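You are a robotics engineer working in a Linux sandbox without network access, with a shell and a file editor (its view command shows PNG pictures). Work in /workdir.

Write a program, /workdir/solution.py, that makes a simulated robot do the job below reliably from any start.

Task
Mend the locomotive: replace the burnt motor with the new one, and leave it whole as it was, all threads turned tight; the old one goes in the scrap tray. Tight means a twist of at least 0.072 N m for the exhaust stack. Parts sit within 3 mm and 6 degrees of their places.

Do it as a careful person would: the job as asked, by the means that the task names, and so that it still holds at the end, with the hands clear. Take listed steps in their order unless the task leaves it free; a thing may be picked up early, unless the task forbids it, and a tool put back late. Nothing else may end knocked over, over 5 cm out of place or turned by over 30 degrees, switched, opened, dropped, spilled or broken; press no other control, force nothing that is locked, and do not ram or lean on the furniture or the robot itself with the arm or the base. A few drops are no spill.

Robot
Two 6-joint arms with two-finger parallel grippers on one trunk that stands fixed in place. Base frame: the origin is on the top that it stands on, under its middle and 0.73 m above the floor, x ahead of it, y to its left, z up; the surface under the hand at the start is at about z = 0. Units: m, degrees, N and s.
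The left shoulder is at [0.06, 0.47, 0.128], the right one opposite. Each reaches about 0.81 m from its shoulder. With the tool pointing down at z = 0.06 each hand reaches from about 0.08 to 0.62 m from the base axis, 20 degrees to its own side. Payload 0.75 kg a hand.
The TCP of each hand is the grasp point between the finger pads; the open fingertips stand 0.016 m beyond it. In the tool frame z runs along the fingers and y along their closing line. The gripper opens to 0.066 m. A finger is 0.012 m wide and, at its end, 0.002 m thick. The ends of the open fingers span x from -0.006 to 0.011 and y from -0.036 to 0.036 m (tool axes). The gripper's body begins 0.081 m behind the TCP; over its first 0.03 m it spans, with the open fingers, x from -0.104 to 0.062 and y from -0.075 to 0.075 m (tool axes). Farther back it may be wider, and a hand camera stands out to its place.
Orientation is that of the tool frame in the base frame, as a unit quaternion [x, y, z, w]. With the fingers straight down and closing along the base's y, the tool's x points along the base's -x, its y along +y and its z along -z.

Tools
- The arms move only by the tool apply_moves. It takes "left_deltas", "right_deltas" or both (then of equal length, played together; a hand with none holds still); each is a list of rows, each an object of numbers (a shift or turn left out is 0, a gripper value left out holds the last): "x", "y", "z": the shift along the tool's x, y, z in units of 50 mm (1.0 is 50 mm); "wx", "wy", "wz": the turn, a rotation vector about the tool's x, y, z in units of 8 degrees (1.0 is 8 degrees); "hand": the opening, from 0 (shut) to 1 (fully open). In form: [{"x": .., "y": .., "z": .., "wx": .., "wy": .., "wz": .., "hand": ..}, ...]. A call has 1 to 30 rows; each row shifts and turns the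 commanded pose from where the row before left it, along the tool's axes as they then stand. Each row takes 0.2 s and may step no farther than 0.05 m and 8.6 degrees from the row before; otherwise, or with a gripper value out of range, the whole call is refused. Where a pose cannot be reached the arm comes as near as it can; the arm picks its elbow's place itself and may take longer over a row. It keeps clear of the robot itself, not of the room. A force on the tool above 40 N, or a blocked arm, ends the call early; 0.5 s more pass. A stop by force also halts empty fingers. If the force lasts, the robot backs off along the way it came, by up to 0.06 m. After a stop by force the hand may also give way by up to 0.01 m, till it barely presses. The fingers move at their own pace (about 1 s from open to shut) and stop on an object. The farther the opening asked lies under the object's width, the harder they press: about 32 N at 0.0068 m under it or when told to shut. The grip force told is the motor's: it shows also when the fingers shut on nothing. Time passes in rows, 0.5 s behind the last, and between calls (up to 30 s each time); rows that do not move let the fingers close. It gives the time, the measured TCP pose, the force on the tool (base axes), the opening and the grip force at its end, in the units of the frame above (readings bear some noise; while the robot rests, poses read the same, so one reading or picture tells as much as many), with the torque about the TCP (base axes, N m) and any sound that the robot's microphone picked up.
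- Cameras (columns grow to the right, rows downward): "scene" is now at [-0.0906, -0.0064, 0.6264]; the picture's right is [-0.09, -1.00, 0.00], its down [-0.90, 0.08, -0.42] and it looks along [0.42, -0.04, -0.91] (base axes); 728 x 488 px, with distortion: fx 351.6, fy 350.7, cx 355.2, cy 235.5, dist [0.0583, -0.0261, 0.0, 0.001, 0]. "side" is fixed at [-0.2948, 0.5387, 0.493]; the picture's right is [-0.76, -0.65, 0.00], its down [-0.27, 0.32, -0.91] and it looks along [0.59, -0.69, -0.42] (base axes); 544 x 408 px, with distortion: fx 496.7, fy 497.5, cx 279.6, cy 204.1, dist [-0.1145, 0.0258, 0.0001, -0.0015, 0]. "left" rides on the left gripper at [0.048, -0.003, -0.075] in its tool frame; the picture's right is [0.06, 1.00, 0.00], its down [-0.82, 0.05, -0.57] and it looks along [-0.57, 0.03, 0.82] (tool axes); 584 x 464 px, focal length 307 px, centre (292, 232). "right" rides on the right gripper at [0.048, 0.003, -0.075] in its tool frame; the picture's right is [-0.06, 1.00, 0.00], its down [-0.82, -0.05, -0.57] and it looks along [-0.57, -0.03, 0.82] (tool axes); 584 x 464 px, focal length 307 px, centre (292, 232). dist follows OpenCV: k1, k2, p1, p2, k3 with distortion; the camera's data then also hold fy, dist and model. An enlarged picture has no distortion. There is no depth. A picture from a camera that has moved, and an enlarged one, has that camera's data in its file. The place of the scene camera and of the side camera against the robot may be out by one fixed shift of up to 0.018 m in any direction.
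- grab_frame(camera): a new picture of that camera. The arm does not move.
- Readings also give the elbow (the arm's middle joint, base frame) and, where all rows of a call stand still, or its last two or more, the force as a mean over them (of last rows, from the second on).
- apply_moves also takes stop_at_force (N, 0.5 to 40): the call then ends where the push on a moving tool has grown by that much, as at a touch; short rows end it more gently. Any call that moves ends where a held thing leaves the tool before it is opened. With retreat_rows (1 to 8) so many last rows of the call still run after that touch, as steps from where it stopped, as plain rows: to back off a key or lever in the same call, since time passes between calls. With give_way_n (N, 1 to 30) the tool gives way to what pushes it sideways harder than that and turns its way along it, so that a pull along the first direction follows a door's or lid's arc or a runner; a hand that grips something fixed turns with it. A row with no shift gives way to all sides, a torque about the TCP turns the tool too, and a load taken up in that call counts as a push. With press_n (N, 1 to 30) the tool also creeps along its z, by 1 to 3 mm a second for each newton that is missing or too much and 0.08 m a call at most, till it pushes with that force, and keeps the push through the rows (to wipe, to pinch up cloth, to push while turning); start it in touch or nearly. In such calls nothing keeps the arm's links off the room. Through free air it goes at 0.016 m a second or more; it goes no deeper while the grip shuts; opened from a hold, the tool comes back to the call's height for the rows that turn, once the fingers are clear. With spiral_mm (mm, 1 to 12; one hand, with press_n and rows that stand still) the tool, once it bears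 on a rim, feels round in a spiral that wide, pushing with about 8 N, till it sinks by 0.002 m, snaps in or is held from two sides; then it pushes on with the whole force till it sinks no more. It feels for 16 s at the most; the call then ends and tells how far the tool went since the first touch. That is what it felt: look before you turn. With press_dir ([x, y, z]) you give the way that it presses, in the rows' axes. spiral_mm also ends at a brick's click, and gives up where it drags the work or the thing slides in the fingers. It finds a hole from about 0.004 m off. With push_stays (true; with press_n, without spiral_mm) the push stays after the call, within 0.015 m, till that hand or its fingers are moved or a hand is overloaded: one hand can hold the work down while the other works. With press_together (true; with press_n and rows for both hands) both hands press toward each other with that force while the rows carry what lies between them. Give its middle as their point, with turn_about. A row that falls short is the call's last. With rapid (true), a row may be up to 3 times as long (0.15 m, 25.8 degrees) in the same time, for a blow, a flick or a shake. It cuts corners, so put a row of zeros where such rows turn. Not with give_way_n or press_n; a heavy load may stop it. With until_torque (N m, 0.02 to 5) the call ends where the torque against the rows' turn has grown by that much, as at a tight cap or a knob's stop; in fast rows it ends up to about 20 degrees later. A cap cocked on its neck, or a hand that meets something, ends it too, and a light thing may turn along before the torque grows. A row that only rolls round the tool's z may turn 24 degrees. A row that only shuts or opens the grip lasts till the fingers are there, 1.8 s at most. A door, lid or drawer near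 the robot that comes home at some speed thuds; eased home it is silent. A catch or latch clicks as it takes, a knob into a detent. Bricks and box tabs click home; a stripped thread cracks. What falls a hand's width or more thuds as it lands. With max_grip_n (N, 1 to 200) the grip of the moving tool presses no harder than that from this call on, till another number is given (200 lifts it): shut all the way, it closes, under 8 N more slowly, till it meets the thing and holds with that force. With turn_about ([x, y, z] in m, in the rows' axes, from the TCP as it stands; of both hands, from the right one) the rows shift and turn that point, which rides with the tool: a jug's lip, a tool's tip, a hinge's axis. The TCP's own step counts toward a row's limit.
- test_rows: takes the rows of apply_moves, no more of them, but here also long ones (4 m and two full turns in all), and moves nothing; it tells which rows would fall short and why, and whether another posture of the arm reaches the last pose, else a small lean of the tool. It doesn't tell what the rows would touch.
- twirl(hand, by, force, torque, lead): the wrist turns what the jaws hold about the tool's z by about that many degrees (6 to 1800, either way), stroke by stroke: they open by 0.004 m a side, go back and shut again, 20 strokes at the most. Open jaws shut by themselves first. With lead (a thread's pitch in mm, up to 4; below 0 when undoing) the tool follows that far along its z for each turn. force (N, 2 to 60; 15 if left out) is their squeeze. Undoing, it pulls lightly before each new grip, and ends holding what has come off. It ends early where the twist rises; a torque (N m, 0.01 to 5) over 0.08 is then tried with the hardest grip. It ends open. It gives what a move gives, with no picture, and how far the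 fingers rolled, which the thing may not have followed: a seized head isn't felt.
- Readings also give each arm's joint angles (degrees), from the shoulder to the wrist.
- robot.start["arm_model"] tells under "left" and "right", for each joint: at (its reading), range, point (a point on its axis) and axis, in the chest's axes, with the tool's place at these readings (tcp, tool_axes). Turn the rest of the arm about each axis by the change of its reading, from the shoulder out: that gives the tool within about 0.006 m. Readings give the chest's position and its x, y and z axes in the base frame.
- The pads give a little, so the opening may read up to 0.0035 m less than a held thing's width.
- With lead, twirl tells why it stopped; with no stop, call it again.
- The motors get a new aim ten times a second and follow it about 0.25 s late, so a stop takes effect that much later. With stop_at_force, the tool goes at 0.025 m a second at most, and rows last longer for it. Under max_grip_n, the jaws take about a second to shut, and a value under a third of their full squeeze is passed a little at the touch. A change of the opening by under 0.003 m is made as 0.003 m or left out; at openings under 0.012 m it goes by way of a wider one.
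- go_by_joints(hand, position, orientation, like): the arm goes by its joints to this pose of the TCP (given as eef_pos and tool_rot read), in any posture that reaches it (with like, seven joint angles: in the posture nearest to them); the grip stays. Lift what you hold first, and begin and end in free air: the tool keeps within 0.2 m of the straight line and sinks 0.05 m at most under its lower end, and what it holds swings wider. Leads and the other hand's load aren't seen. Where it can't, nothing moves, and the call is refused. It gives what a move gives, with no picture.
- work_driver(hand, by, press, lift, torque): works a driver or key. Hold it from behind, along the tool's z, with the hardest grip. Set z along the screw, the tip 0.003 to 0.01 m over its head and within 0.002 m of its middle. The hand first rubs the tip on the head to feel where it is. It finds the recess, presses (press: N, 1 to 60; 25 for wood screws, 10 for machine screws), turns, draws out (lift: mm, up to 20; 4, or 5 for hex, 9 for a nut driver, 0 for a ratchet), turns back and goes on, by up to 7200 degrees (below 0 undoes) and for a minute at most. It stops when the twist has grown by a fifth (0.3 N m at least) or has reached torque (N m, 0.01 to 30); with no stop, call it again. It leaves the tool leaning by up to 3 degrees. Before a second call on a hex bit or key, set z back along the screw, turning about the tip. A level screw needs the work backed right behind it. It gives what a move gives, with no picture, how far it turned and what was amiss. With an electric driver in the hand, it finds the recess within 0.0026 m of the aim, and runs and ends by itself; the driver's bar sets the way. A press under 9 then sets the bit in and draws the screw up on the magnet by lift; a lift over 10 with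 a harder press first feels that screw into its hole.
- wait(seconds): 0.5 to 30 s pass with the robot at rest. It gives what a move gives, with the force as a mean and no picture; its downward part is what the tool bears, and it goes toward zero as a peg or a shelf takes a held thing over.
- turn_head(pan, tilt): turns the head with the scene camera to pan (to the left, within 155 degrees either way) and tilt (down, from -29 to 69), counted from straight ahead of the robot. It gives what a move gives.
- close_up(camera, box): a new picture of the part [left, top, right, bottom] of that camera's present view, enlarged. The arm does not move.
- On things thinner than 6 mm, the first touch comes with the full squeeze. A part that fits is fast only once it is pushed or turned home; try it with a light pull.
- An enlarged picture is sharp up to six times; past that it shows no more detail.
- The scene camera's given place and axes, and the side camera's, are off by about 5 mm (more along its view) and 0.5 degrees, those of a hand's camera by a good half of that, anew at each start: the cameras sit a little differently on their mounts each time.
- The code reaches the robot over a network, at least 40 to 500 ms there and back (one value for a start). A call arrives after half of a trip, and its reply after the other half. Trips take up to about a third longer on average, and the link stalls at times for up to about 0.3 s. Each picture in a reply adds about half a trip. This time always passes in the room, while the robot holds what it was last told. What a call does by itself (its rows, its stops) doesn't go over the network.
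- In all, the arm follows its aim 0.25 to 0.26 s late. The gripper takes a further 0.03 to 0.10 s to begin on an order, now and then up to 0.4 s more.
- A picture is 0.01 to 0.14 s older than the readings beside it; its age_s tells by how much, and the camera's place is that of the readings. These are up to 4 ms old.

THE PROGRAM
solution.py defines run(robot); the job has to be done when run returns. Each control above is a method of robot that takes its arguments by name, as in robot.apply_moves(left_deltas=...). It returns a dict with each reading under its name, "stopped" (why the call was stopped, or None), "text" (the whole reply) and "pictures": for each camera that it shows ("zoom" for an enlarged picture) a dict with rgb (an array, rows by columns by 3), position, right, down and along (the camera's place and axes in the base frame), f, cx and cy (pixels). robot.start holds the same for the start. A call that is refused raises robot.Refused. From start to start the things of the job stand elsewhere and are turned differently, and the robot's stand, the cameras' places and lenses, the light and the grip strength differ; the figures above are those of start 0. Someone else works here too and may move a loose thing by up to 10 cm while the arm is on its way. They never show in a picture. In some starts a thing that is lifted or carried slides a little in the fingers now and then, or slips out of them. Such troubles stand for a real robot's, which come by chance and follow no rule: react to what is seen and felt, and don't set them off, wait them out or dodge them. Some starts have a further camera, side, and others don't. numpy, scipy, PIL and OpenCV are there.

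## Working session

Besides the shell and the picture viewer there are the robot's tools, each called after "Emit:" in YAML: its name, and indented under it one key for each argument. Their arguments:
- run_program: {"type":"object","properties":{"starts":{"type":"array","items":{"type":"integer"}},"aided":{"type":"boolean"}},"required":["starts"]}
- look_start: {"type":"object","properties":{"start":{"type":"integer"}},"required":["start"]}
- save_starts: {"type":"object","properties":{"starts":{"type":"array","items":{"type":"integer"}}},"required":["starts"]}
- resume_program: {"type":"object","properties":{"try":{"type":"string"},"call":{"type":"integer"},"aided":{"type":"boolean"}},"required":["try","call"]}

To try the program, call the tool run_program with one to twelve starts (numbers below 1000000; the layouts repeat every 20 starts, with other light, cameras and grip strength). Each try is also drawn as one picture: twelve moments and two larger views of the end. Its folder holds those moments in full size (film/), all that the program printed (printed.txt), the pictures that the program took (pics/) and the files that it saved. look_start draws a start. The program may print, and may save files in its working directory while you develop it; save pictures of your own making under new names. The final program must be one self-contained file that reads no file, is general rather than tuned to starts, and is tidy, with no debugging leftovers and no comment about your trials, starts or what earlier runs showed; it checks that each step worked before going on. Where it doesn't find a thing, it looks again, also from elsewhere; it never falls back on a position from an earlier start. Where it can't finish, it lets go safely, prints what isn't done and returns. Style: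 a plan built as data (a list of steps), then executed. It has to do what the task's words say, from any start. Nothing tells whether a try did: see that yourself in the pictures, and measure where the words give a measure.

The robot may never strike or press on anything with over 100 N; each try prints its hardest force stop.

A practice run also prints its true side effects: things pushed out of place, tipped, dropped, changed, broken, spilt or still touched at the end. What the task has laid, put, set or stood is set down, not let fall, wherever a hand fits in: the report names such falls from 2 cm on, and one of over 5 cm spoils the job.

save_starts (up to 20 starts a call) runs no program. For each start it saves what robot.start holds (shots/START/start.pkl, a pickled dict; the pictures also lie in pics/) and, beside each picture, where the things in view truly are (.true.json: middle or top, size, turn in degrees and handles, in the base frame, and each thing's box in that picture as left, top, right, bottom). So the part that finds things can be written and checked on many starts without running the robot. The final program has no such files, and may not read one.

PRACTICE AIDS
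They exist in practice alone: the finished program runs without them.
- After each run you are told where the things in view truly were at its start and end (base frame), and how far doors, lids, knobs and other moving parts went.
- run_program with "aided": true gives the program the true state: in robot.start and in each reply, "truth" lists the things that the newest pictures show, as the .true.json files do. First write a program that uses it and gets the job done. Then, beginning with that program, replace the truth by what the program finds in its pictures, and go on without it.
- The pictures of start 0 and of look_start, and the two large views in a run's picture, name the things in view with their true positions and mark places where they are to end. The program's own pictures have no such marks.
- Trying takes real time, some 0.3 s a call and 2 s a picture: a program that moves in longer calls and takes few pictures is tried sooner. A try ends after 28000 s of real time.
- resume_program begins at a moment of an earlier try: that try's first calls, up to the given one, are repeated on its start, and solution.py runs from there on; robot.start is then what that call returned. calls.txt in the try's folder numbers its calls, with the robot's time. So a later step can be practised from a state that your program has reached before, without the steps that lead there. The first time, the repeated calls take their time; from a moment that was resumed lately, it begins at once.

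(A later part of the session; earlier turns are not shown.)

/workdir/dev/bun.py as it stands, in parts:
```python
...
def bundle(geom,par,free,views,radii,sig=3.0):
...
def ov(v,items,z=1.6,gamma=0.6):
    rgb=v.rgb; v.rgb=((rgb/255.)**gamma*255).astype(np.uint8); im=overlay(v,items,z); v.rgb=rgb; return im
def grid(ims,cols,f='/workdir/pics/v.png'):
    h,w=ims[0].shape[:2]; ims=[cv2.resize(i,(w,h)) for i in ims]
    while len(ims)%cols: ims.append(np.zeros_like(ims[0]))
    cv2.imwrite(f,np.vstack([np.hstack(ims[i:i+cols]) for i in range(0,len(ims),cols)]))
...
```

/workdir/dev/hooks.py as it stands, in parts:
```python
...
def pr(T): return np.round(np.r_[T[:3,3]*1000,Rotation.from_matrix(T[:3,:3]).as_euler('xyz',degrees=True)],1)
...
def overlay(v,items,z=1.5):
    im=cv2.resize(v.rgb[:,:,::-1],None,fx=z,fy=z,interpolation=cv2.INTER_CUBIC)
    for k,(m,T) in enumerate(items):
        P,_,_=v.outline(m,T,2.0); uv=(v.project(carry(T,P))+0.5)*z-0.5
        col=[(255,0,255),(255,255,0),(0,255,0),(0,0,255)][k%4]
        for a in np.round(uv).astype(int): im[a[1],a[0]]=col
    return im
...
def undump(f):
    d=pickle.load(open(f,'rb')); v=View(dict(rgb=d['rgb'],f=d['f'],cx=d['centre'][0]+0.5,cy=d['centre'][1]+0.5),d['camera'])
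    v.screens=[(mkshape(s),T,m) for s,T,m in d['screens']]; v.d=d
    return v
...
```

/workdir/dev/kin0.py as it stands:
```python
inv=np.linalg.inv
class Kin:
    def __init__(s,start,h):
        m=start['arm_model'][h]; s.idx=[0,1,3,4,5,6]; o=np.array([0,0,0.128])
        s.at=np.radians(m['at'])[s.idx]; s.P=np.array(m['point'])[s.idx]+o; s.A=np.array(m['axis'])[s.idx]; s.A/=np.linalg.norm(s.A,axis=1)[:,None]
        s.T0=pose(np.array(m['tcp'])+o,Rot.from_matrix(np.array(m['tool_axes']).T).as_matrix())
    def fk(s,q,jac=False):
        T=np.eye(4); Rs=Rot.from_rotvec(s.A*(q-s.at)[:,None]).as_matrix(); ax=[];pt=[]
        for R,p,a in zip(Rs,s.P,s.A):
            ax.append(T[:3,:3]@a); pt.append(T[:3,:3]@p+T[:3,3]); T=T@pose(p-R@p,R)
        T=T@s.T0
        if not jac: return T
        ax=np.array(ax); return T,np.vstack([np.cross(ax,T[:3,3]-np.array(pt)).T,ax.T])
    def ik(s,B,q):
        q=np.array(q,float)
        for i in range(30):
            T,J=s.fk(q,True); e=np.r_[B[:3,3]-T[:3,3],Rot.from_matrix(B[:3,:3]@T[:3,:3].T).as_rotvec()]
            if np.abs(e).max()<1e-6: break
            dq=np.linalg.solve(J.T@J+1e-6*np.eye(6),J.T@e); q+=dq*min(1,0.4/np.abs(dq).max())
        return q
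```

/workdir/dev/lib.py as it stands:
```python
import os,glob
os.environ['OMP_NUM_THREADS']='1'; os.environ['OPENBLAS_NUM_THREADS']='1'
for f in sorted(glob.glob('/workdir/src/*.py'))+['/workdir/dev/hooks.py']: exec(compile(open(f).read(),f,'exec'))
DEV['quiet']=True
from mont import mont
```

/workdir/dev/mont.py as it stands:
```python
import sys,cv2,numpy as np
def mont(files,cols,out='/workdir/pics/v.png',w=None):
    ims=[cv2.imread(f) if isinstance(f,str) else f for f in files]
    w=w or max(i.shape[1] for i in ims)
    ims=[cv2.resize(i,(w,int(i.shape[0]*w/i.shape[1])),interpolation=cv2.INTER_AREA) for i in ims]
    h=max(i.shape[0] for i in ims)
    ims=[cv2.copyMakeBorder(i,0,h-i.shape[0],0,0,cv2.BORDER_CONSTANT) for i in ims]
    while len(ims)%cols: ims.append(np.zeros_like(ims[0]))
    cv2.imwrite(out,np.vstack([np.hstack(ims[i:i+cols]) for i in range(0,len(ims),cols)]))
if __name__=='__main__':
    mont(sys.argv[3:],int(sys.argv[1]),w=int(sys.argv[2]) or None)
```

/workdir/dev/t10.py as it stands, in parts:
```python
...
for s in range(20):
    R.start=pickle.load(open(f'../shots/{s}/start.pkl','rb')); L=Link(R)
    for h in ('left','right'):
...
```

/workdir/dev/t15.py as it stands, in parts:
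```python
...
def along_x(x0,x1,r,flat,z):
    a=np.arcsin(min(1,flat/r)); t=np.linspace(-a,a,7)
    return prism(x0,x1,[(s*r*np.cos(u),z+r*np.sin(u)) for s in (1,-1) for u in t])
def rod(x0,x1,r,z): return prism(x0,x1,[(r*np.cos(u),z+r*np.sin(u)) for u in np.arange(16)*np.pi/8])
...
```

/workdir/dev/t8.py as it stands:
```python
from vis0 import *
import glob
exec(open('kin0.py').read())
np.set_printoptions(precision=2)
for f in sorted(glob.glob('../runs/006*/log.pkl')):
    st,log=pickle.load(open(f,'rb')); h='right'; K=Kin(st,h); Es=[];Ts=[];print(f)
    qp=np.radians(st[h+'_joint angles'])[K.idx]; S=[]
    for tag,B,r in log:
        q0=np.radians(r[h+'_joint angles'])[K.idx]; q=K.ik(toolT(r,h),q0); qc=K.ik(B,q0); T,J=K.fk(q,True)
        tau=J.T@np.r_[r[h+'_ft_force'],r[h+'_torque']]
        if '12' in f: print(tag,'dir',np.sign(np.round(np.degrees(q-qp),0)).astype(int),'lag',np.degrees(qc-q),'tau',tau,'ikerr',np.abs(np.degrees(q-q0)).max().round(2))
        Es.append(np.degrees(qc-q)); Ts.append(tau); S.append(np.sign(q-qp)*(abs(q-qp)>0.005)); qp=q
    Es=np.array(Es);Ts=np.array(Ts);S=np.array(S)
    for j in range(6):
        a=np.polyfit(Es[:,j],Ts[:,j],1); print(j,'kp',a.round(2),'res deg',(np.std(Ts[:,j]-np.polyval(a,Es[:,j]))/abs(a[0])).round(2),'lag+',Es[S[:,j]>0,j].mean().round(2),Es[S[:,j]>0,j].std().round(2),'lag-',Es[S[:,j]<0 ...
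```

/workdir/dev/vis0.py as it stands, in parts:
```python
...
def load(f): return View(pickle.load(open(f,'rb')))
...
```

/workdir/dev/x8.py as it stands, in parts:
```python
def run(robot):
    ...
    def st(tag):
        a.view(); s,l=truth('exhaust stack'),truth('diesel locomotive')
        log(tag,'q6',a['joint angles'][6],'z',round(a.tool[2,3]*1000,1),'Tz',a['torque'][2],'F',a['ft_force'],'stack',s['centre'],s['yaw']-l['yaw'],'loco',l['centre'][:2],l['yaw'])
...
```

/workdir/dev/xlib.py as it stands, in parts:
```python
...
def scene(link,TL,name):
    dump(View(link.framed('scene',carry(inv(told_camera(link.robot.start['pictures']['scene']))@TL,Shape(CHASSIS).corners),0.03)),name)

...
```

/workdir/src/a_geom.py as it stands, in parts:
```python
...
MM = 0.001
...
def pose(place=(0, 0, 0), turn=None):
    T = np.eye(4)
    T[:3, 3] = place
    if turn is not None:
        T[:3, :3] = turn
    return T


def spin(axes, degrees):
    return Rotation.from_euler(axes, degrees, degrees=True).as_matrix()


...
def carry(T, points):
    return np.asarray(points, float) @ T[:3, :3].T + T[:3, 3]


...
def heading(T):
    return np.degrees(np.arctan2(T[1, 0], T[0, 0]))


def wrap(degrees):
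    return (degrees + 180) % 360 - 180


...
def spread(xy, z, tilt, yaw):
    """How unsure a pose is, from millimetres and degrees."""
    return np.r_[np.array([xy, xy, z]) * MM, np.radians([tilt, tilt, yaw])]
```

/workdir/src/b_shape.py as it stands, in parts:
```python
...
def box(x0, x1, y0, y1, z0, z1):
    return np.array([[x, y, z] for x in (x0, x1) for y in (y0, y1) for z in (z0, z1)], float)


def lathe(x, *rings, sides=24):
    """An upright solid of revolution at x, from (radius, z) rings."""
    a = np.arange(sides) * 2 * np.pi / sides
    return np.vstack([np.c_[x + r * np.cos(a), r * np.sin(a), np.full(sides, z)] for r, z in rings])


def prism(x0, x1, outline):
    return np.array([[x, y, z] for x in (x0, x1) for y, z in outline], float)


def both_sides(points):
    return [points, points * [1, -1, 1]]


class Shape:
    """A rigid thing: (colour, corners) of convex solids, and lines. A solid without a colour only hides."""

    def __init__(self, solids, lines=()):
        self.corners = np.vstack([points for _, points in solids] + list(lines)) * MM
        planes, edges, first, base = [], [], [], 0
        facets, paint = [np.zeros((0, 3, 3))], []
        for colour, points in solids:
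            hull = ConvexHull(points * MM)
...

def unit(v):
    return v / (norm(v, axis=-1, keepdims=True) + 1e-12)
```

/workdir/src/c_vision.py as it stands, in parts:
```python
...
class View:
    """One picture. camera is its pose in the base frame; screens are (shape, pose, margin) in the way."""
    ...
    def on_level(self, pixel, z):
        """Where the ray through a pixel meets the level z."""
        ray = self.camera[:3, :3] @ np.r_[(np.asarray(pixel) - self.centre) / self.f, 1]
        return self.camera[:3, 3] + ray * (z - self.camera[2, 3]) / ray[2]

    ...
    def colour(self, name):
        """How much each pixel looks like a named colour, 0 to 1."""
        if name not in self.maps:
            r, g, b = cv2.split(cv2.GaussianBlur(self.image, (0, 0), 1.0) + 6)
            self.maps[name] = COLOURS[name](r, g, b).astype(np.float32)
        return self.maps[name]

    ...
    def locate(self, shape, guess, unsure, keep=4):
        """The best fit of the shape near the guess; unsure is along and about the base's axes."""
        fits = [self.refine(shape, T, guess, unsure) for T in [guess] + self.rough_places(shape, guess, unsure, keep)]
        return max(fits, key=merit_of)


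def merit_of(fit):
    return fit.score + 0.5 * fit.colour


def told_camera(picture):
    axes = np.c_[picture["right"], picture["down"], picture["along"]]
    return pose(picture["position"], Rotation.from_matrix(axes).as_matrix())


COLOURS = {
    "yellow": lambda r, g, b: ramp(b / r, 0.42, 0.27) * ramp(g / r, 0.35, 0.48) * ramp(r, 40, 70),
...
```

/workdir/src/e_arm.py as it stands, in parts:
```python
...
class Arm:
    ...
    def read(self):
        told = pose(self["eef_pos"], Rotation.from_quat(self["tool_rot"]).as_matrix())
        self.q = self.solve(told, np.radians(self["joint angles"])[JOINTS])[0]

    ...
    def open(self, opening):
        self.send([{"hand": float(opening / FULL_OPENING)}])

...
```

View /workdir/pics/v.png

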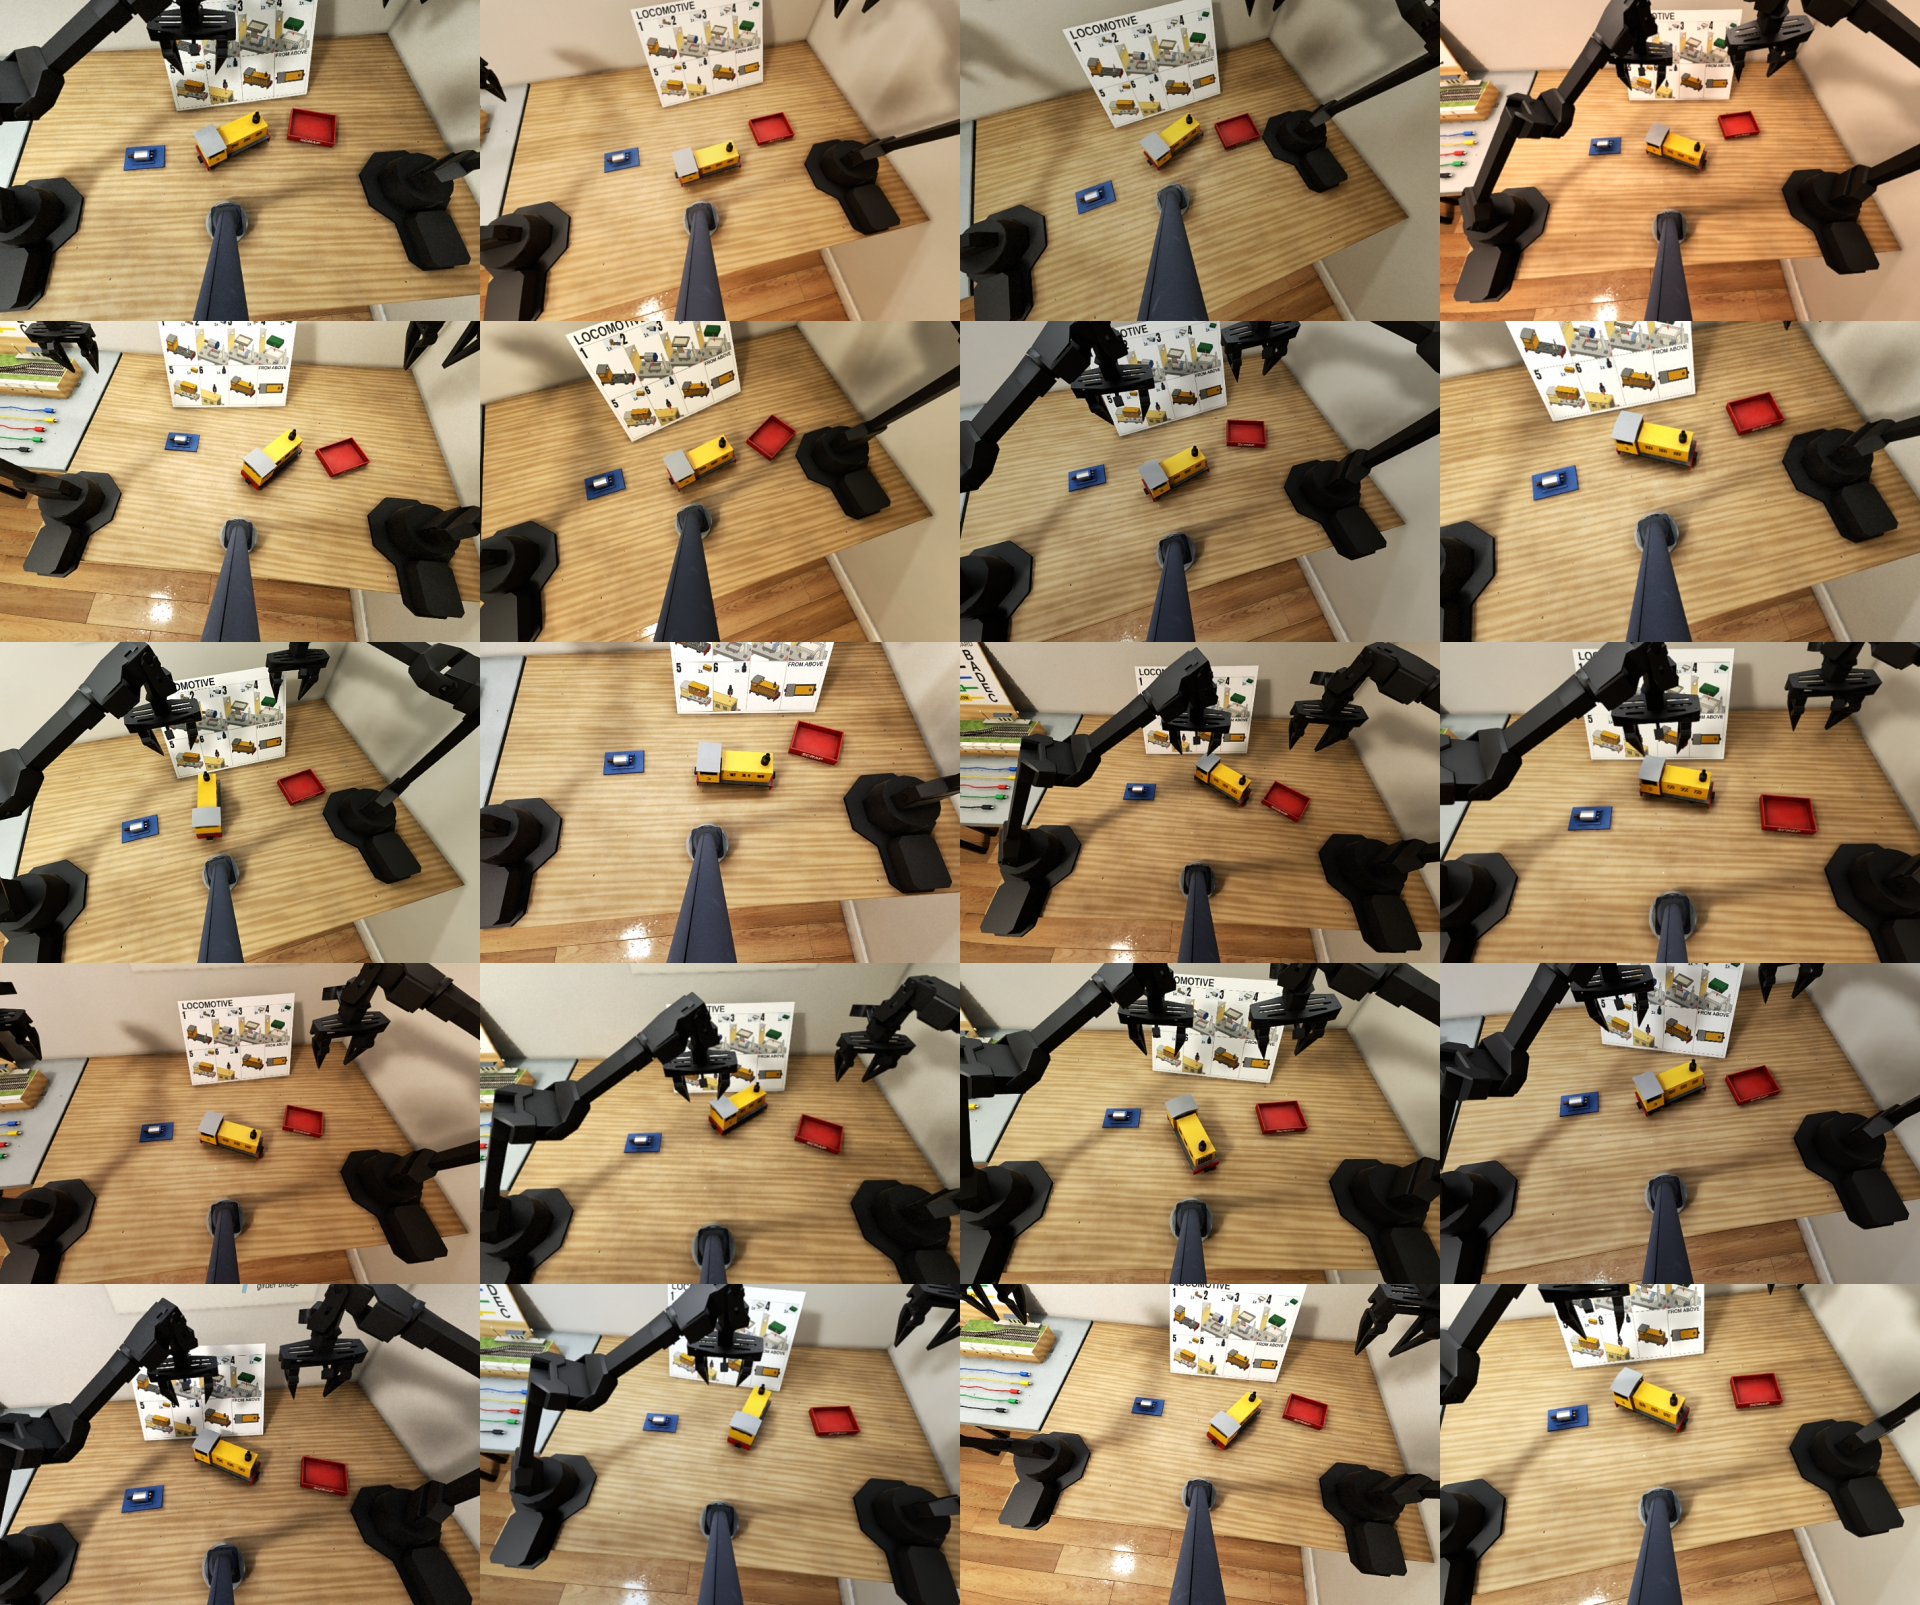

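```bash
cd /workdir/dev; python3 mont.py 4 480 ../runs/012_start12/{b0,b1,b2,b3,b4,lift0,lift1,in0}.png ../runs/013_start12/g{0,3}.png ../runs/014_start12/{g0,g3,h0,h3,K0,M0}.png
```

```text
(no output)
```

View /workdir/pics/v.png

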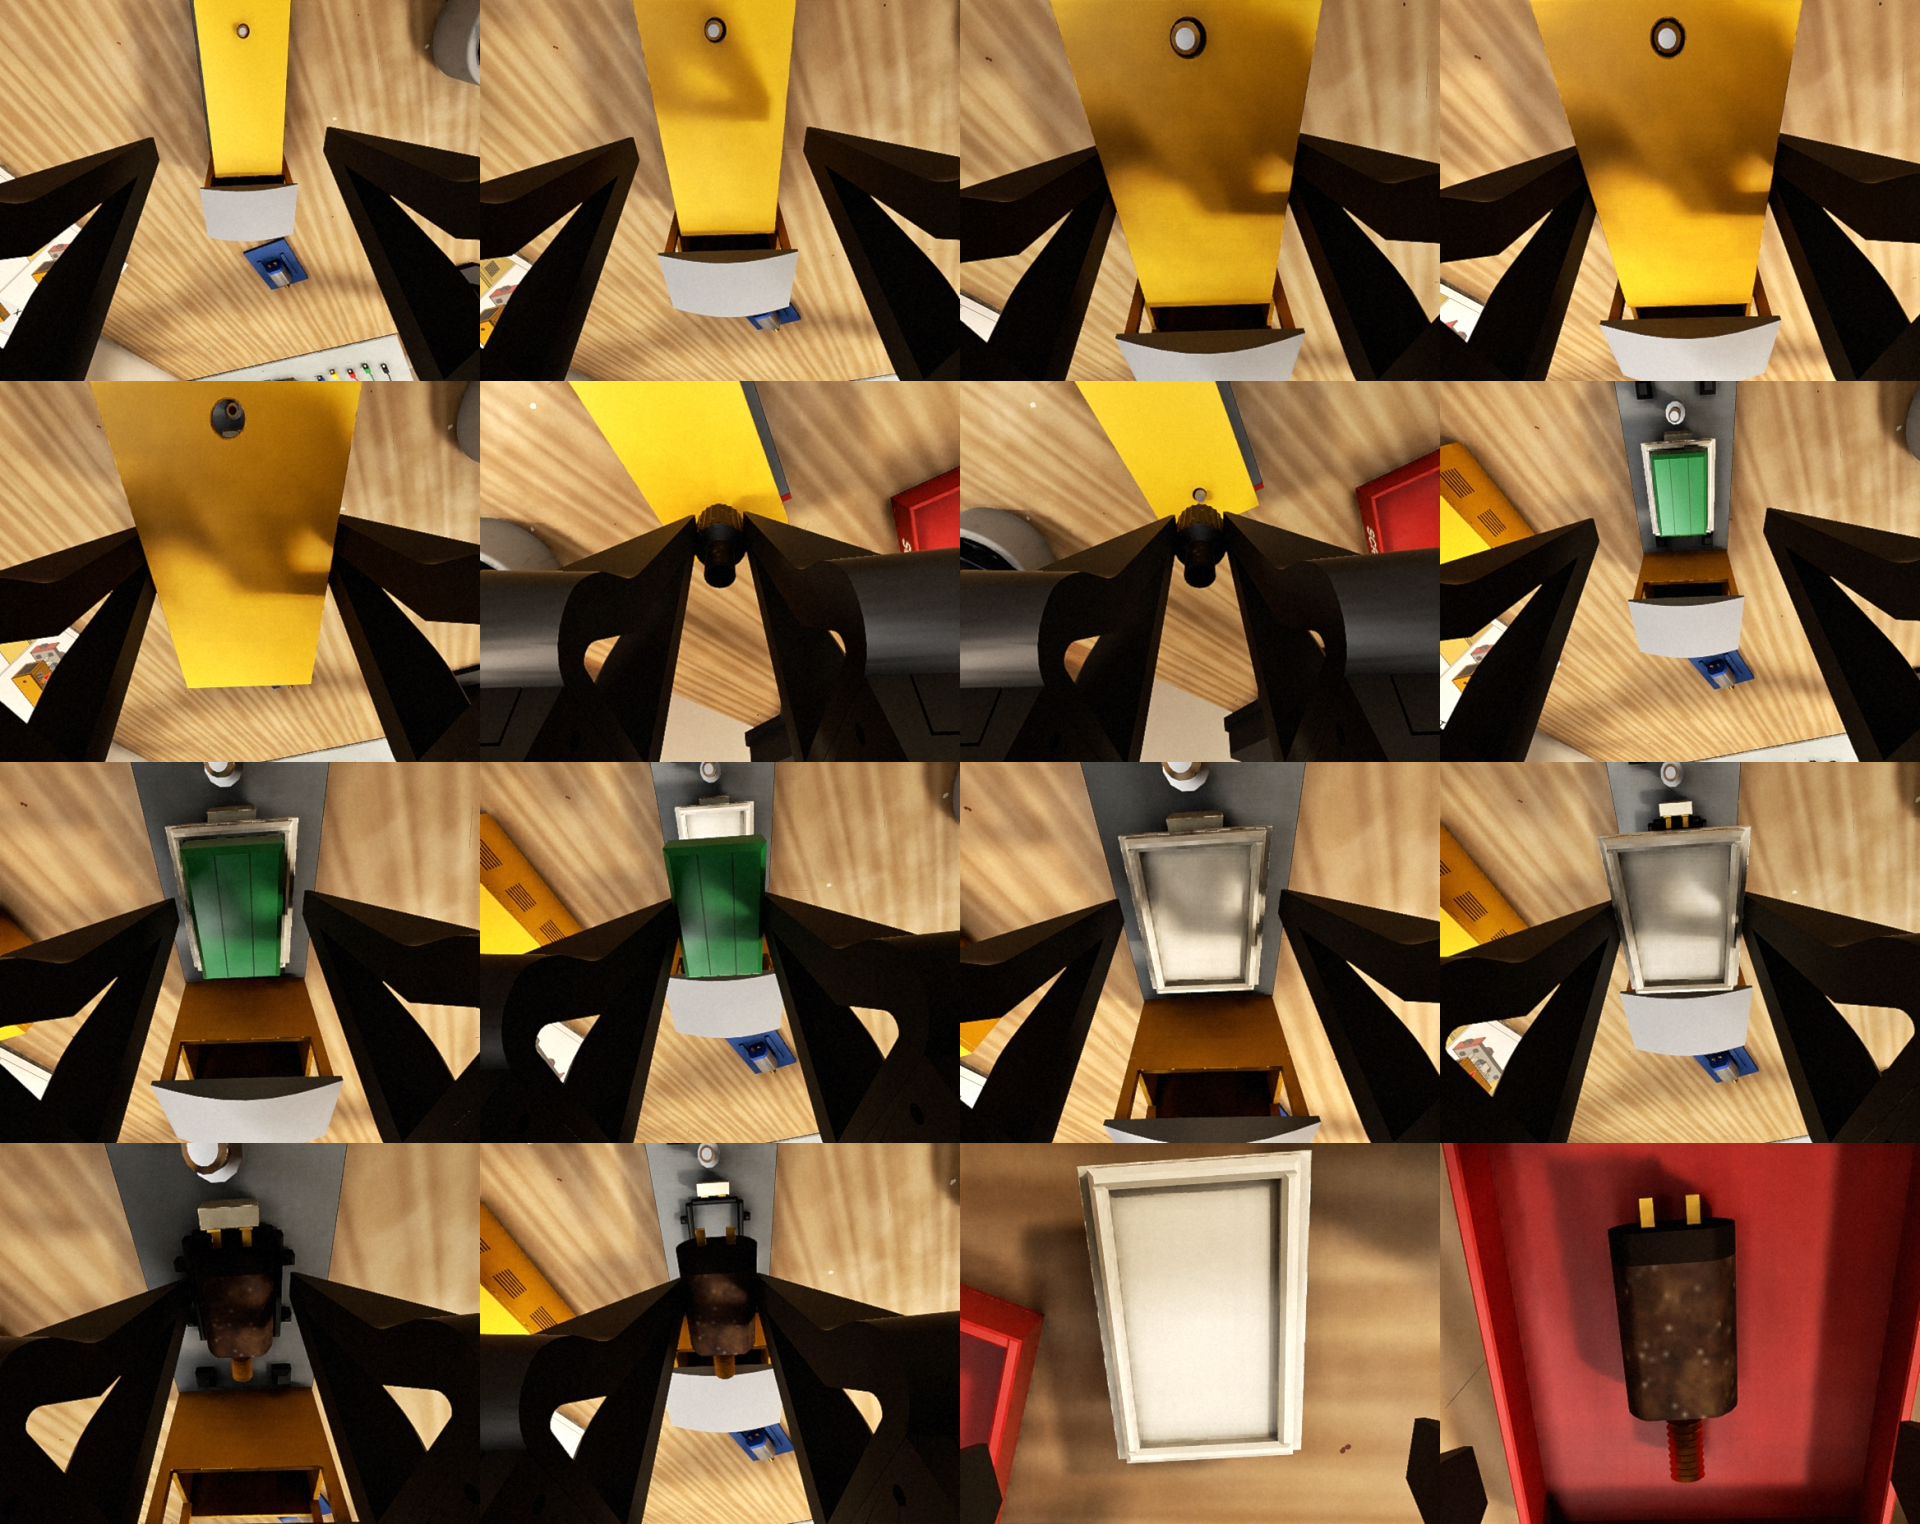

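```bash
cd /workdir/dev; python3 - <<'E'
import pickle
p,_=pickle.load(open('inner.pkl','rb')); print({k:round(float(v),1) for k,v in p.items()})
E
python3 t8.py 2>/dev/null | grep -E "kp|runs"
cat > t19.py <<'E'
from bun import *
import t15
P=dict(px=55,py=35,pz=6,rl=30,r0=17,r1=23,rz=10,m0=-20,mc=14,m1=20,mr=14,mf=11,w0=-40,w1=-22.6,wr=4.7,tb=25.4,tby0=3.5,tby1=6.5,tbz=1,tbc=17,mz=17,mx=0)
def geom(p):
    S=[('blue',box(-p['px'],p['px'],-p['py'],p['py'],0,p['pz']))]+[('blue',b) for b in both_sides(box(-p['rl'],p['rl'],p['r0'],p['r1'],p['pz'],p['rz']))]
    z=p['mz']
    M=[('pale',t15.along_x(p['m0'],p['mc'],p['mr'],p['mf'],z)),('blue',t15.along_x(p['mc'],p['m1'],p['mr'],p['mf'],z)),('brass',t15.rod(p['w0'],p['w1'],p['wr'],z))]+[('brass',b) for b in both_sides(box(p['m1'],p['tb'],p['tby0'],p['tby1'],p['tbc']-p['tbz'],p['tbc']+p['tbz']))]
    return S+M,[]
m=Shape(*geom(P)); vs=[]
for i in range(6):
    v=undump(f'../runs/018_start7/R{i}.pkl'); f=v.locate(m,pose([0.206,0.22,0],spin('z',-90)),spread(15,10,3,4),keep=8); vs.append(dict(v=v,T=f.pose,prior=(0.003,0.02))); print(i,np.round(f[1:],2),pr(f.pose))
p=bundle(geom,P,['rl','r0','r1','rz','pz','m0','mc','m1','mr','w0','w1','wr','tb'],vs,[8,7,6,5,4,3,3,2,2],sig=2)
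grid([ov(o['v'],[(o['m'],o['T'])],1.1) for o in vs],3)
E
python3 t19.py
```

```text
{'cx': 22.0, 'ci': 19.5, 'cyi': 14.5, 'cw': 3.3, 'cwy': 3.5, 'cl': 22.0, 'cyl': 15.7, 'cz': 46.1, 'cze': 44.4, 'cc': 1.2, 'ch': 1.3, 'lx0': 10.5, 'lx1': 14.5, 'ly0': 18.0, 'ly1': 22.5, 'lz': 46.1, 'lc': 1.5, 'lh': 1.5, 'tx0': 47.7, 'tx1': 55.0, 'ty': 9.0, 'tz': 53.9, 'pr': 5.0, 'pz': 80.1, 'pr2': 2.9, 'pz2': 95.5, 'bx0': -32.4, 'bx1': -21.9, 'fx0': 74.0, 'fx1': 84.5, 'by0': 15.0, 'by1': 24.5, 'bz': 45.1, 'bc': 2.5, 'bh': 2.5, 'px': 68.0, 'pr3': 1.9, 'pz3': 98.1, 'kx': 30.7, 'ky': 20.1, 'kz0': 60.9, 'kz1': 63.8, 'ri': 26.5, 'riy': 16.5, 'rw': 3.6, 'rl': 29.0, 'rly': 17.7, 'rz': 68.2, 'rc': 1.2, 'rh': 1.2, 'gx': 10.1, 'gy0': 18.5, 'gy1': 22.5, 'ax': 26.0, 'ay': 16.3, 'az': 79.7, 'ac': 2.0, 'ah': 2.1, 'al': 5.3, 'm0': 1.9, 'm1': 42.0, 'mc': 36.0, 'mr': 14.0, 'mf': 11.0, 'w0': -18.1, 'w1': -0.6, 'wr': 4.7, 'tb': 47.4, 'tby0': 3.6, 'tby1': 6.5, 'tbz': 1.0, 'tbc': 49.0}
../runs/006_start12/log.pkl
0 kp [-0.46 -0.02] res deg 0.43 lag+ 0.12 0.11 lag- -0.31 0.1
1 kp [-0.07  0.25] res deg 15.24 lag+ 0.45 0.39 lag- -1.66 0.72
2 kp [-2.92  0.32] res deg 0.72 lag+ 0.41 0.29 lag- -0.14 0.5
3 kp [-0.08  0.04] res deg 1.51 lag+ 0.52 0.2 lag- 0.15 0.23
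4 kp [-0.18 -0.18] res deg 10.35 lag+ 0.2 0.27 lag- -0.37 0.39
5 kp [-0.08 -0.01] res deg 0.29 lag+ 0.07 0.19 lag- -0.35 0.17
../runs/006_start18/log.pkl
0 kp [-0.21 -0.01] res deg 1.15 lag+ 0.09 0.2 lag- -0.2 0.18
1 kp [0.3  0.54] res deg 3.87 lag+ 0.1 0.42 lag- -1.82 0.76
2 kp [-2.92  1.05] res deg 0.71 lag+ 0.96 0.39 lag- -0.21 0.42
3 kp [-0.15  0.04] res deg 0.86 lag+ 0.57 0.2 lag- 0.2 0.18
4 kp [0.43 0.  ] res deg 4.63 lag+ 0.08 0.25 lag- -0.54 0.3
5 kp [-0.05 -0.  ] res deg 0.57 lag+ 0.14 0.25 lag- -0.31 0.25
../runs/006_start7/log.pkl
0 kp [-0.13  0.01] res deg 1.75 lag+ 0.08 0.14 lag- -0.19 0.09
1 kp [-0.04  0.3 ] res deg 24.96 lag+ 0.22 0.38 lag- -1.81 0.66
2 kp [-3.03  0.89] res deg 0.73 lag+ 0.53 0.26 lag- -0.04 0.51
3 kp [-0.19  0.09] res deg 0.6 lag+ 0.68 0.18 lag- 0.18 0.23
4 kp [-0.77 -0.23] res deg 2.43 lag+ -0.03 0.27 lag- -0.55 0.3
5 kp [-0.03  0.01] res deg 0.99 lag+ 0.06 0.29 lag- -0.33 0.22
0 [0.84 0.88 0.93] [194.  219.1  -1.3  -2.6  -1.  -85.5]
1 [0.71 0.9  0.85] [196.9 234.4  -9.6  -3.3  -0.2 -85.3]
2 [0.81 0.9  0.88] [195.6 217.7  -1.1  -2.7  -1.2 -85.5]
3 [0.82 0.92 0.79] [193.8 222.1  -3.9  -1.4  -0.9 -85.7]
4 [0.72 0.88 0.8 ] [192.5 227.5  -6.2  -2.6  -0.7 -85.6]
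5 [0.79 0.85 0.77] [195.5 224.7  -5.   -3.8  -0.9 -85.6]
rl=29.82(0.03), r0=17.05(0.02), r1=22.89(0.02), rz=9.62(0.04), pz=5.22(0.04), m0=-20.08(0.04), mc=14.06(0.04), m1=20.06(0.04), mr=14.08(0.01), w0=-39.98(0.05), w1=-23.94(0.06), wr=4.54(0.04), tb=25.50(0.05)
[(0.86, 0.31), (0.76, 0.32), (0.87, 0.27), (0.87, 0.31), (0.87, 0.4), (0.88, 0.32)]
```

View /workdir/pics/v.png

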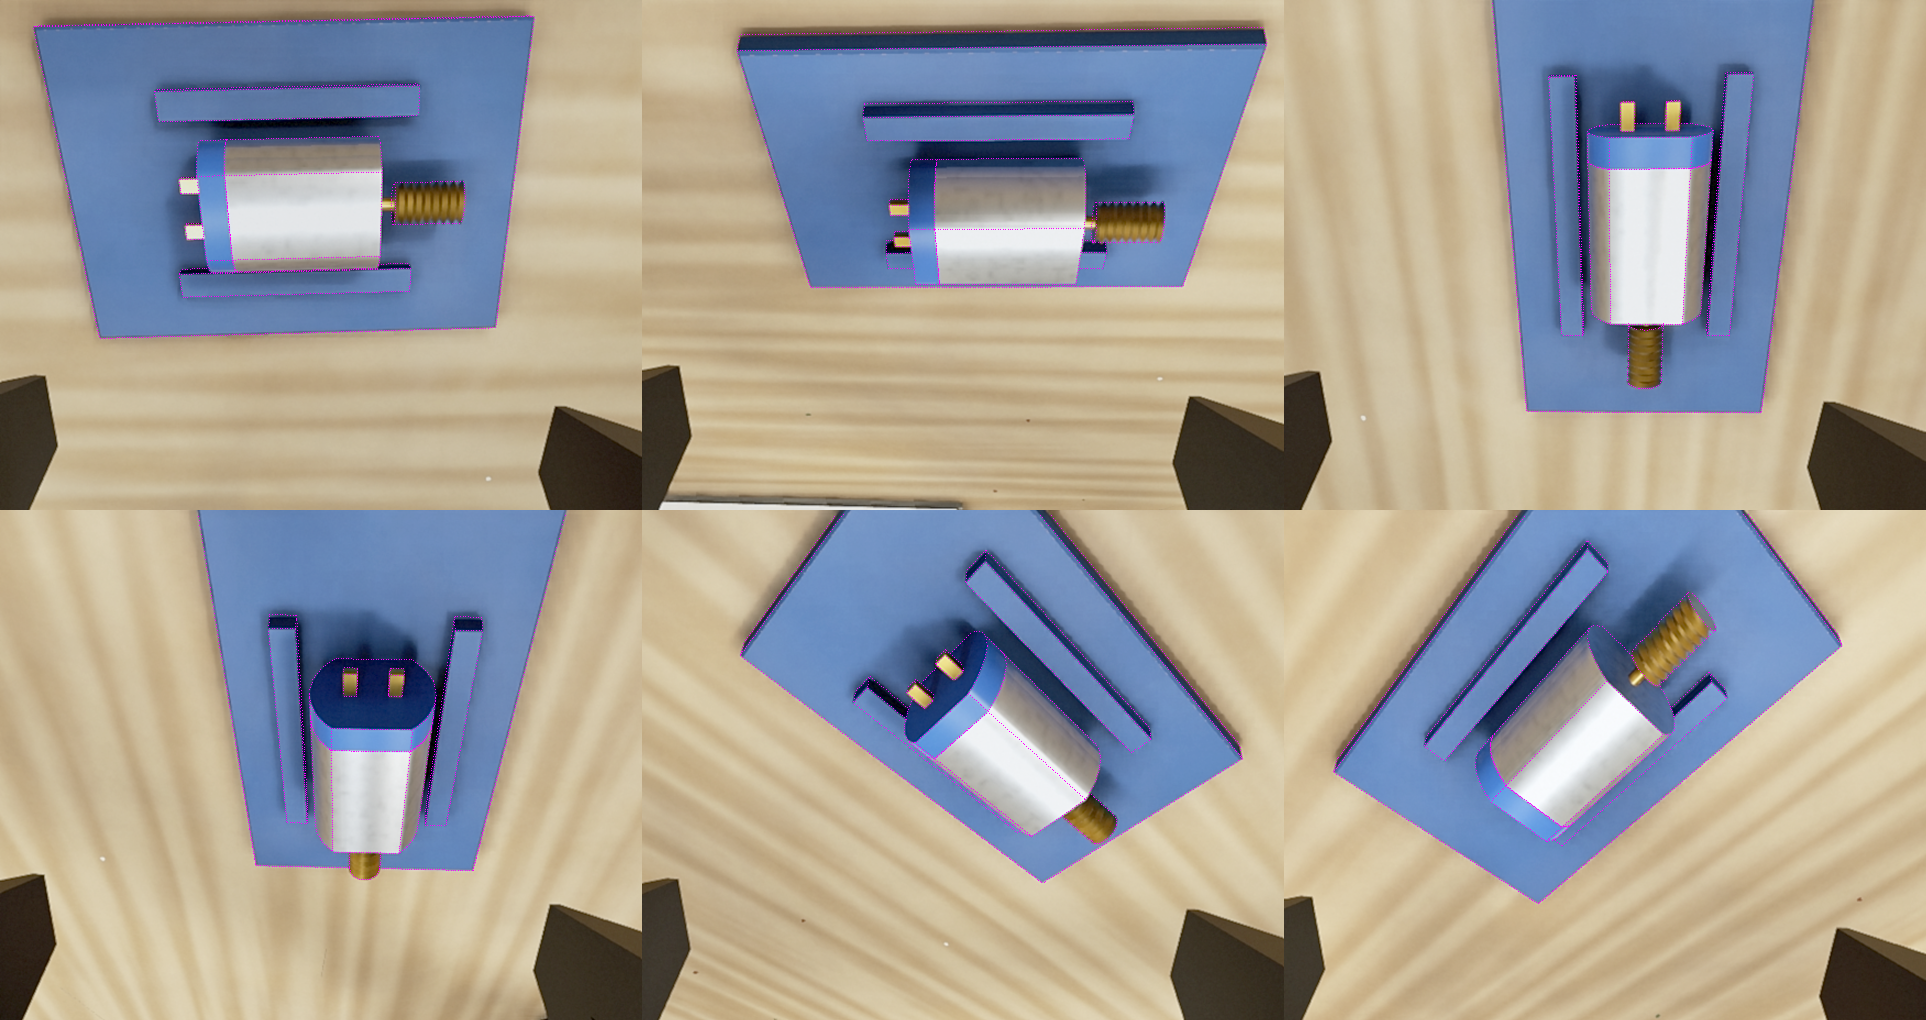

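```bash
cd /workdir; python3 - <<'E'
import re
s=open('src/b_shape.py').read()
s=s.replace('''def lathe(''','''def bevelled(x0, x1, y0, y1, z0, z1, bevel):
    return np.vstack([box(x0, x1, y0, y1, z0, z1 - bevel), box(x0 + bevel, x1 - bevel, y0 + bevel, y1 - bevel, z1, z1)[::2]])


def lathe(''')
s=s.replace('''def both_sides(points):
    return [points, points * [1, -1, 1]]
''','''def both_sides(*solids):
    return [points * [1, side, 1] for points in solids for side in (1, -1)]


def both_ends(*solids):
    return [points * [end, 1, 1] for points in solids for end in (1, -1)]


def coloured(colour, solids, at=(0, 0, 0)):
    return [(colour, points + at) for points in solids]
''')
open('src/b_shape.py','w').write(s)
E
cat > src/d_things.py <<'E'
# --------------------------------------------------------------------------------- things

LOCO, TRAY, REST, LEAFLET = "locomotive", "scrap tray", "motor rest", "leaflet"
STACK, BONNET, BATTERY, CLIP = "exhaust stack", "engine bonnet", "battery pack", "motor clip"
OLD_MOTOR, NEW_MOTOR = "burnt motor", "new motor"


def fingers(width):
    """What the fingers hide from the hand's camera, in the tool's frame."""
    blade = np.array([[10.3, 0, 16.2], [0, 0, 16.2], [10.3, 2, 16.2], [0, 2, 16.2], [16.2, 16, -15], [-12, 16, -15],
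                      [-23.5, 6, -48], [-23.5, 30, -48], [16, 6, -20]])
    carriage = np.array([[16.2, 8, -15], [16.2, 17, -15], [27, 4, -50], [27, 45, -50], [0, 4, -70], [0, 45, -70],
                         [-20, 6, -45], [29, 4, -62], [29, 45, -62]])
    apart = [0, width / 2 / MM, 0]
    return Shape(coloured(None, both_sides(blade + apart, carriage + apart)))


def finger_edges(width):
    line = np.array([[15.75, 15.95, -15], [10.05, 1.72, 16], [10.05, -0.13, 16], [0.05, -0.13, 16], [-20.55, 5.6, -40]])
    return Shape([], both_sides(line + [0, width / 2 / MM, 0]))


def chassis():
    roof = [(40 * u, 111 - 7 * u * u) for u in np.linspace(-1, 1, 9)] + [(40, 102), (-40, 102)]
    cab = [box(-92, -40, -37, 37, 38, 76.5)] + both_sides(box(-92, -87, 32, 37, 76.5, 102), box(-45, -40, 32, 37, 76.5, 102))
    cradle = (both_sides(bevelled(-22, 22, 14.5, 18, 38, 46.1, 1.2), *both_ends(bevelled(10.5, 14.5, 18, 22.5, 38, 46.1, 1.5)))
              + both_ends(bevelled(20, 23.3, -15.6, 15.6, 38, 44.4, 1.2)))
    blocks = both_sides(*both_ends(bevelled(48, 58.5, 15, 24.5, 38, 45, 2.5)))
    post = [lathe(68, (5, 38), (5, 80)), lathe(68, (2.9, 80), (2.9, 95.5), (1.9, 98))]
    return Shape(coloured("grey", [box(-95, 95, -38, 38, 33.5, 38)] + post) + coloured("yellow", cab)
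                 + coloured("pale", [prism(-95, -39, roof), box(48, 55, -9, 9, 38, 54)])
                 + coloured("red", both_ends(box(95, 99, -38, 38, 12, 38)))
                 + coloured("black", both_ends(box(99, 108, -9, 9, 20, 31)))
                 + coloured("dark", cradle, [22, 0, 0]) + coloured("dark", blocks, [26, 0, 0]))


def motor(can, cap):
    flank = np.linspace(-1, 1, 7) * np.arcsin(11 / 14)
    body = [(side * 14 * np.cos(a), 11 + 14 * np.sin(a)) for side in (1, -1) for a in flank]
    worm = [(4.6 * np.cos(a), 11 + 4.6 * np.sin(a)) for a in np.arange(16) * np.pi / 8]
    return Shape([(can, prism(-20, 14, body)), (cap, prism(14, 20, body))]
                 + coloured("brass", [prism(-40, -23.6, worm)] + both_sides(box(20, 25.4, 3.5, 6.5, 10, 12))))


def clip():
    return Shape(coloured("pale", [box(-30.6, 30.6, -20.2, 20.2, 23, 26)]
                          + both_sides(bevelled(-29, 29, 16.5, 20.1, 26, 30.2, 1.2), box(-10, 10, 18.5, 22.5, 0, 23))
                          + both_ends(bevelled(26.5, 30.1, -17.7, 17.7, 26, 30.2, 1.2))))


def closed(ring):
    return np.vstack([ring, ring[:1]])


SHAPES = {
    LOCO: chassis(),
    TRAY: Shape(coloured("red", [box(-61, 61, -46, 46, 0, 4)] + both_sides(box(-65, 65, 46, 50, 0, 26))
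                         + both_ends(box(61, 65, -50, 50, 0, 26)))),
    REST: Shape(coloured("blue", [box(-55, 55, -35, 35, 0, 6)] + both_sides(box(-30, 30, 17, 23, 6, 10)))),
    LEAFLET: Shape([("pale", prism(-210, 210, [(-96, 0), (0, 265), (2, 265), (-94, 0)]))]),
    STACK: Shape(coloured("black", [lathe(0, (9.7, 0), (9.7, 19), (5, 22.3)), lathe(0, (5, 22.3), (5, 36))])),
    BONNET: Shape([("yellow", box(-62, 62, -28, 28, 0, 54))], [closed(lathe(42, (4.3, 54.1)))]),
    BATTERY: Shape([("green", bevelled(-26, 26, -16.2, 16.2, 0, 15.8, 2))],
                   both_sides(np.array([[-24, 5.3, 15.9], [24, 5.3, 15.9]]))),
    CLIP: clip(),
    OLD_MOTOR: motor("brown", "black"),
    NEW_MOTOR: motor("pale", "blue"),
}


E
python3 - <<'E'
s=open('/workdir/src/b_shape.py').read()
print(s[s.index('class Shape'):][:200])
E
```

```text
class Shape:
    """A rigid thing: (colour, corners) of convex solids, and lines. A solid without a colour only hides."""

    def __init__(self, solids, lines=()):
        self.corners = np.vstack([p
```

```bash
cd /workdir; python3 - <<'E'
s=open('src/b_shape.py').read()
s=s.replace('''    def __init__(self, solids, lines=()):
        self.corners''','''    def __init__(self, solids, lines=()):
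        self.solids, self.lines = solids, lines
        self.corners''')
s=s.replace('''def unit(v):''','''def joined(placed):
    """One shape from (shape, pose) pairs."""
    return Shape([(colour, carry(T, points * MM) / MM) for shape, T in placed for colour, points in shape.solids],
                 [carry(T, points * MM) / MM for shape, T in placed for points in shape.lines])


def unit(v):''')
open('src/b_shape.py','w').write(s)
s=open('src/c_vision.py').read()
s=s.replace('''        return max(fits, key=merit_of)
''','''        return max(fits, key=merit_of)

    def sweep(self, shape, place, radius, yaws=range(0, 360, 45)):
        """The best fit of the shape standing within about that radius of a place, turned any way."""
        unsure = spread(radius / 2 / MM, 5, 1, 16)
        return max((self.locate(shape, pose(place, spin("z", yaw)), unsure, 2) for yaw in yaws), key=merit_of)

    def patches(self, colour, level):
        """The places on that level of the patches of a colour, the largest first."""
        mask = cv2.morphologyEx((self.colour(colour) > 0.5).astype(np.uint8), cv2.MORPH_CLOSE, np.ones((5, 5)))
        _, _, stats, centres = cv2.connectedComponentsWithStats(mask)
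        return [self.on_level(centres[k], level) * [1, 1, 0] for k in 1 + np.argsort(-stats[1:, 4]) if stats[k, 4] > 40]
''')
open('src/c_vision.py','w').write(s)
E
cat > dev/t20.py <<'E'
from bun import *
import json,sys
W=joined([(SHAPES[LOCO],np.eye(4)),(SHAPES[BONNET],pose([.026,0,.038])),(SHAPES[STACK],pose([.068,0,.092]))])
R=joined([(SHAPES[REST],np.eye(4)),(SHAPES[NEW_MOTOR],pose([0,0,.006]))])
ims=[]
for s in range(int(sys.argv[1]),20,2):
    st=pickle.load(open(f'../shots/{s}/start.pkl','rb')); v=View(st['pictures']['scene']); t0=time.time()
    T={t['name']:t for f in glob.glob(f'../shots/{s}/pics/*.true.json') for t in json.load(open(f))['things'] if 'centre' in t}
    out=[];items=[]
    for nm,sh,col,lev,yaws in (('diesel locomotive',W,'yellow',.07,range(0,360,45)),('scrap tray',SHAPES[TRAY],'red',.01,range(0,180,45)),('motor rest',R,'blue',.006,range(0,360,45))):
        P=[p for p in v.patches(col,lev) if 0<p[0]<.6 and abs(p[1])<.5]
        f=v.sweep(sh,P[0],0.04,yaws); items.append((sh,f.pose))
        if nm==('diesel locomotive'): L=f.pose
        t=T.get(nm); out.append(f"{len(P)} s{f.score:.2f} c{f.colour:.2f} "+(str(np.round(np.r_[(f.pose[:2,3]-t['centre'][:2])*1000,f.pose[2,3]*1000,wrap(heading(f.pose)-t['yaw'])]).astype(int)) if t else ''))
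    f=v.sweep(SHAPES[LEAFLET],[L[0,3]+.27,0,0],0.15,[-105,-90,-75]); items.append((SHAPES[LEAFLET],f.pose)); t=T.get('locomotive leaflet')
    out.append(f"s{f.score:.2f} c{f.colour:.2f} "+(str(np.round(np.r_[(f.pose[:2,3]-t['centre'][:2])*1000,f.pose[2,3]*1000,wrap(heading(f.pose)-t['yaw'])]).astype(int)) if t else str(pr(f.pose))))
    print(s,' | '.join(out),round(time.time()-t0),flush=True); cv2.imwrite(f'../pics/sv{s}.png',overlay(v,items,1.0))
E
cd dev; (python3 t20.py 0 > /tmp/a0.txt &  python3 t20.py 1 > /tmp/a1.txt; wait); sort -n /tmp/a0.txt /tmp/a1.txt; python3 mont.py 3 640 ../pics/sv{0,1,7,10,13,15}.png
```

```text
Traceback (most recent call last):
Traceback (most recent call last):
  File "/workdir/dev/t20.py", line 12, in <module>
    f=v.sweep(sh,P[0],0.04,yaws); items.append((sh,f.pose))
  File "/workdir/dev/t20.py", line 12, in <module>
    f=v.sweep(sh,P[0],0.04,yaws); items.append((sh,f.pose))
  File "/workdir/src/c_vision.py", line 184, in sweep
    return max((self.locate(shape, pose(place, spin("z", yaw)), unsure, 2) for yaw in yaws), key=merit_of)
  File "/workdir/src/c_vision.py", line 184, in sweep
    return max((self.locate(shape, pose(place, spin("z", yaw)), unsure, 2) for yaw in yaws), key=merit_of)
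  File "/workdir/src/c_vision.py", line 184, in <genexpr>
    return max((self.locate(shape, pose(place, spin("z", yaw)), unsure, 2) for yaw in yaws), key=merit_of)
                ~~~~~~~~~~~^^^^^^^^^^^^^^^^^^^^^^^^^^^^^^^^^^^^^^^^^^^^^^^
  File "/workdir/src/c_vision.py", line 184, in <genexpr>
    return max((self.locate(shape, pose(place, spin("z", yaw)), unsure, 2) for yaw in yaws), key=merit_of)
                ~~~~~~~~~~~^^^^^^^^^^^^^^^^^^^^^^^^^^^^^^^^^^^^^^^^^^^^^^^
TypeError: _locate2() takes 4 positional arguments but 5 were given
TypeError: _locate2() takes 4 positional arguments but 5 were given
[ WARN:0@0.008] global loadsave.cpp:275 findDecoder imread_('../pics/sv0.png'): can't open/read file: check file path/integrity
[ WARN:0@0.008] global loadsave.cpp:275 findDecoder imread_('../pics/sv1.png'): can't open/read file: check file path/integrity
[ WARN:0@0.008] global loadsave.cpp:275 findDecoder imread_('../pics/sv7.png'): can't open/read file: check file path/integrity
[ WARN:0@0.008] global loadsave.cpp:275 findDecoder imread_('../pics/sv10.png'): can't open/read file: check file path/integrity
[ WARN:0@0.008] global loadsave.cpp:275 findDecoder imread_('../pics/sv13.png'): can't open/read file: check file path/integrity
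[ WARN:0@0.008] global loadsave.cpp:275 findDecoder imread_('../pics/sv15.png'): can't open/read file: check file path/integrity
Traceback (most recent call last):
  File "/workdir/dev/mont.py", line 11, in <module>
    mont(sys.argv[3:],int(sys.argv[1]),w=int(sys.argv[2]) or None)
    ~~~~^^^^^^^^^^^^^^^^^^^^^^^^^^^^^^^^^^^^^^^^^^^^^^^^^^^^^^^^^^
  File "/workdir/dev/mont.py", line 5, in mont
    ims=[cv2.resize(i,(w,int(i.shape[0]*w/i.shape[1])),interpolation=cv2.INTER_AREA) for i in ims]
                             ^^^^^^^
AttributeError: 'NoneType' object has no attribute 'shape'
```

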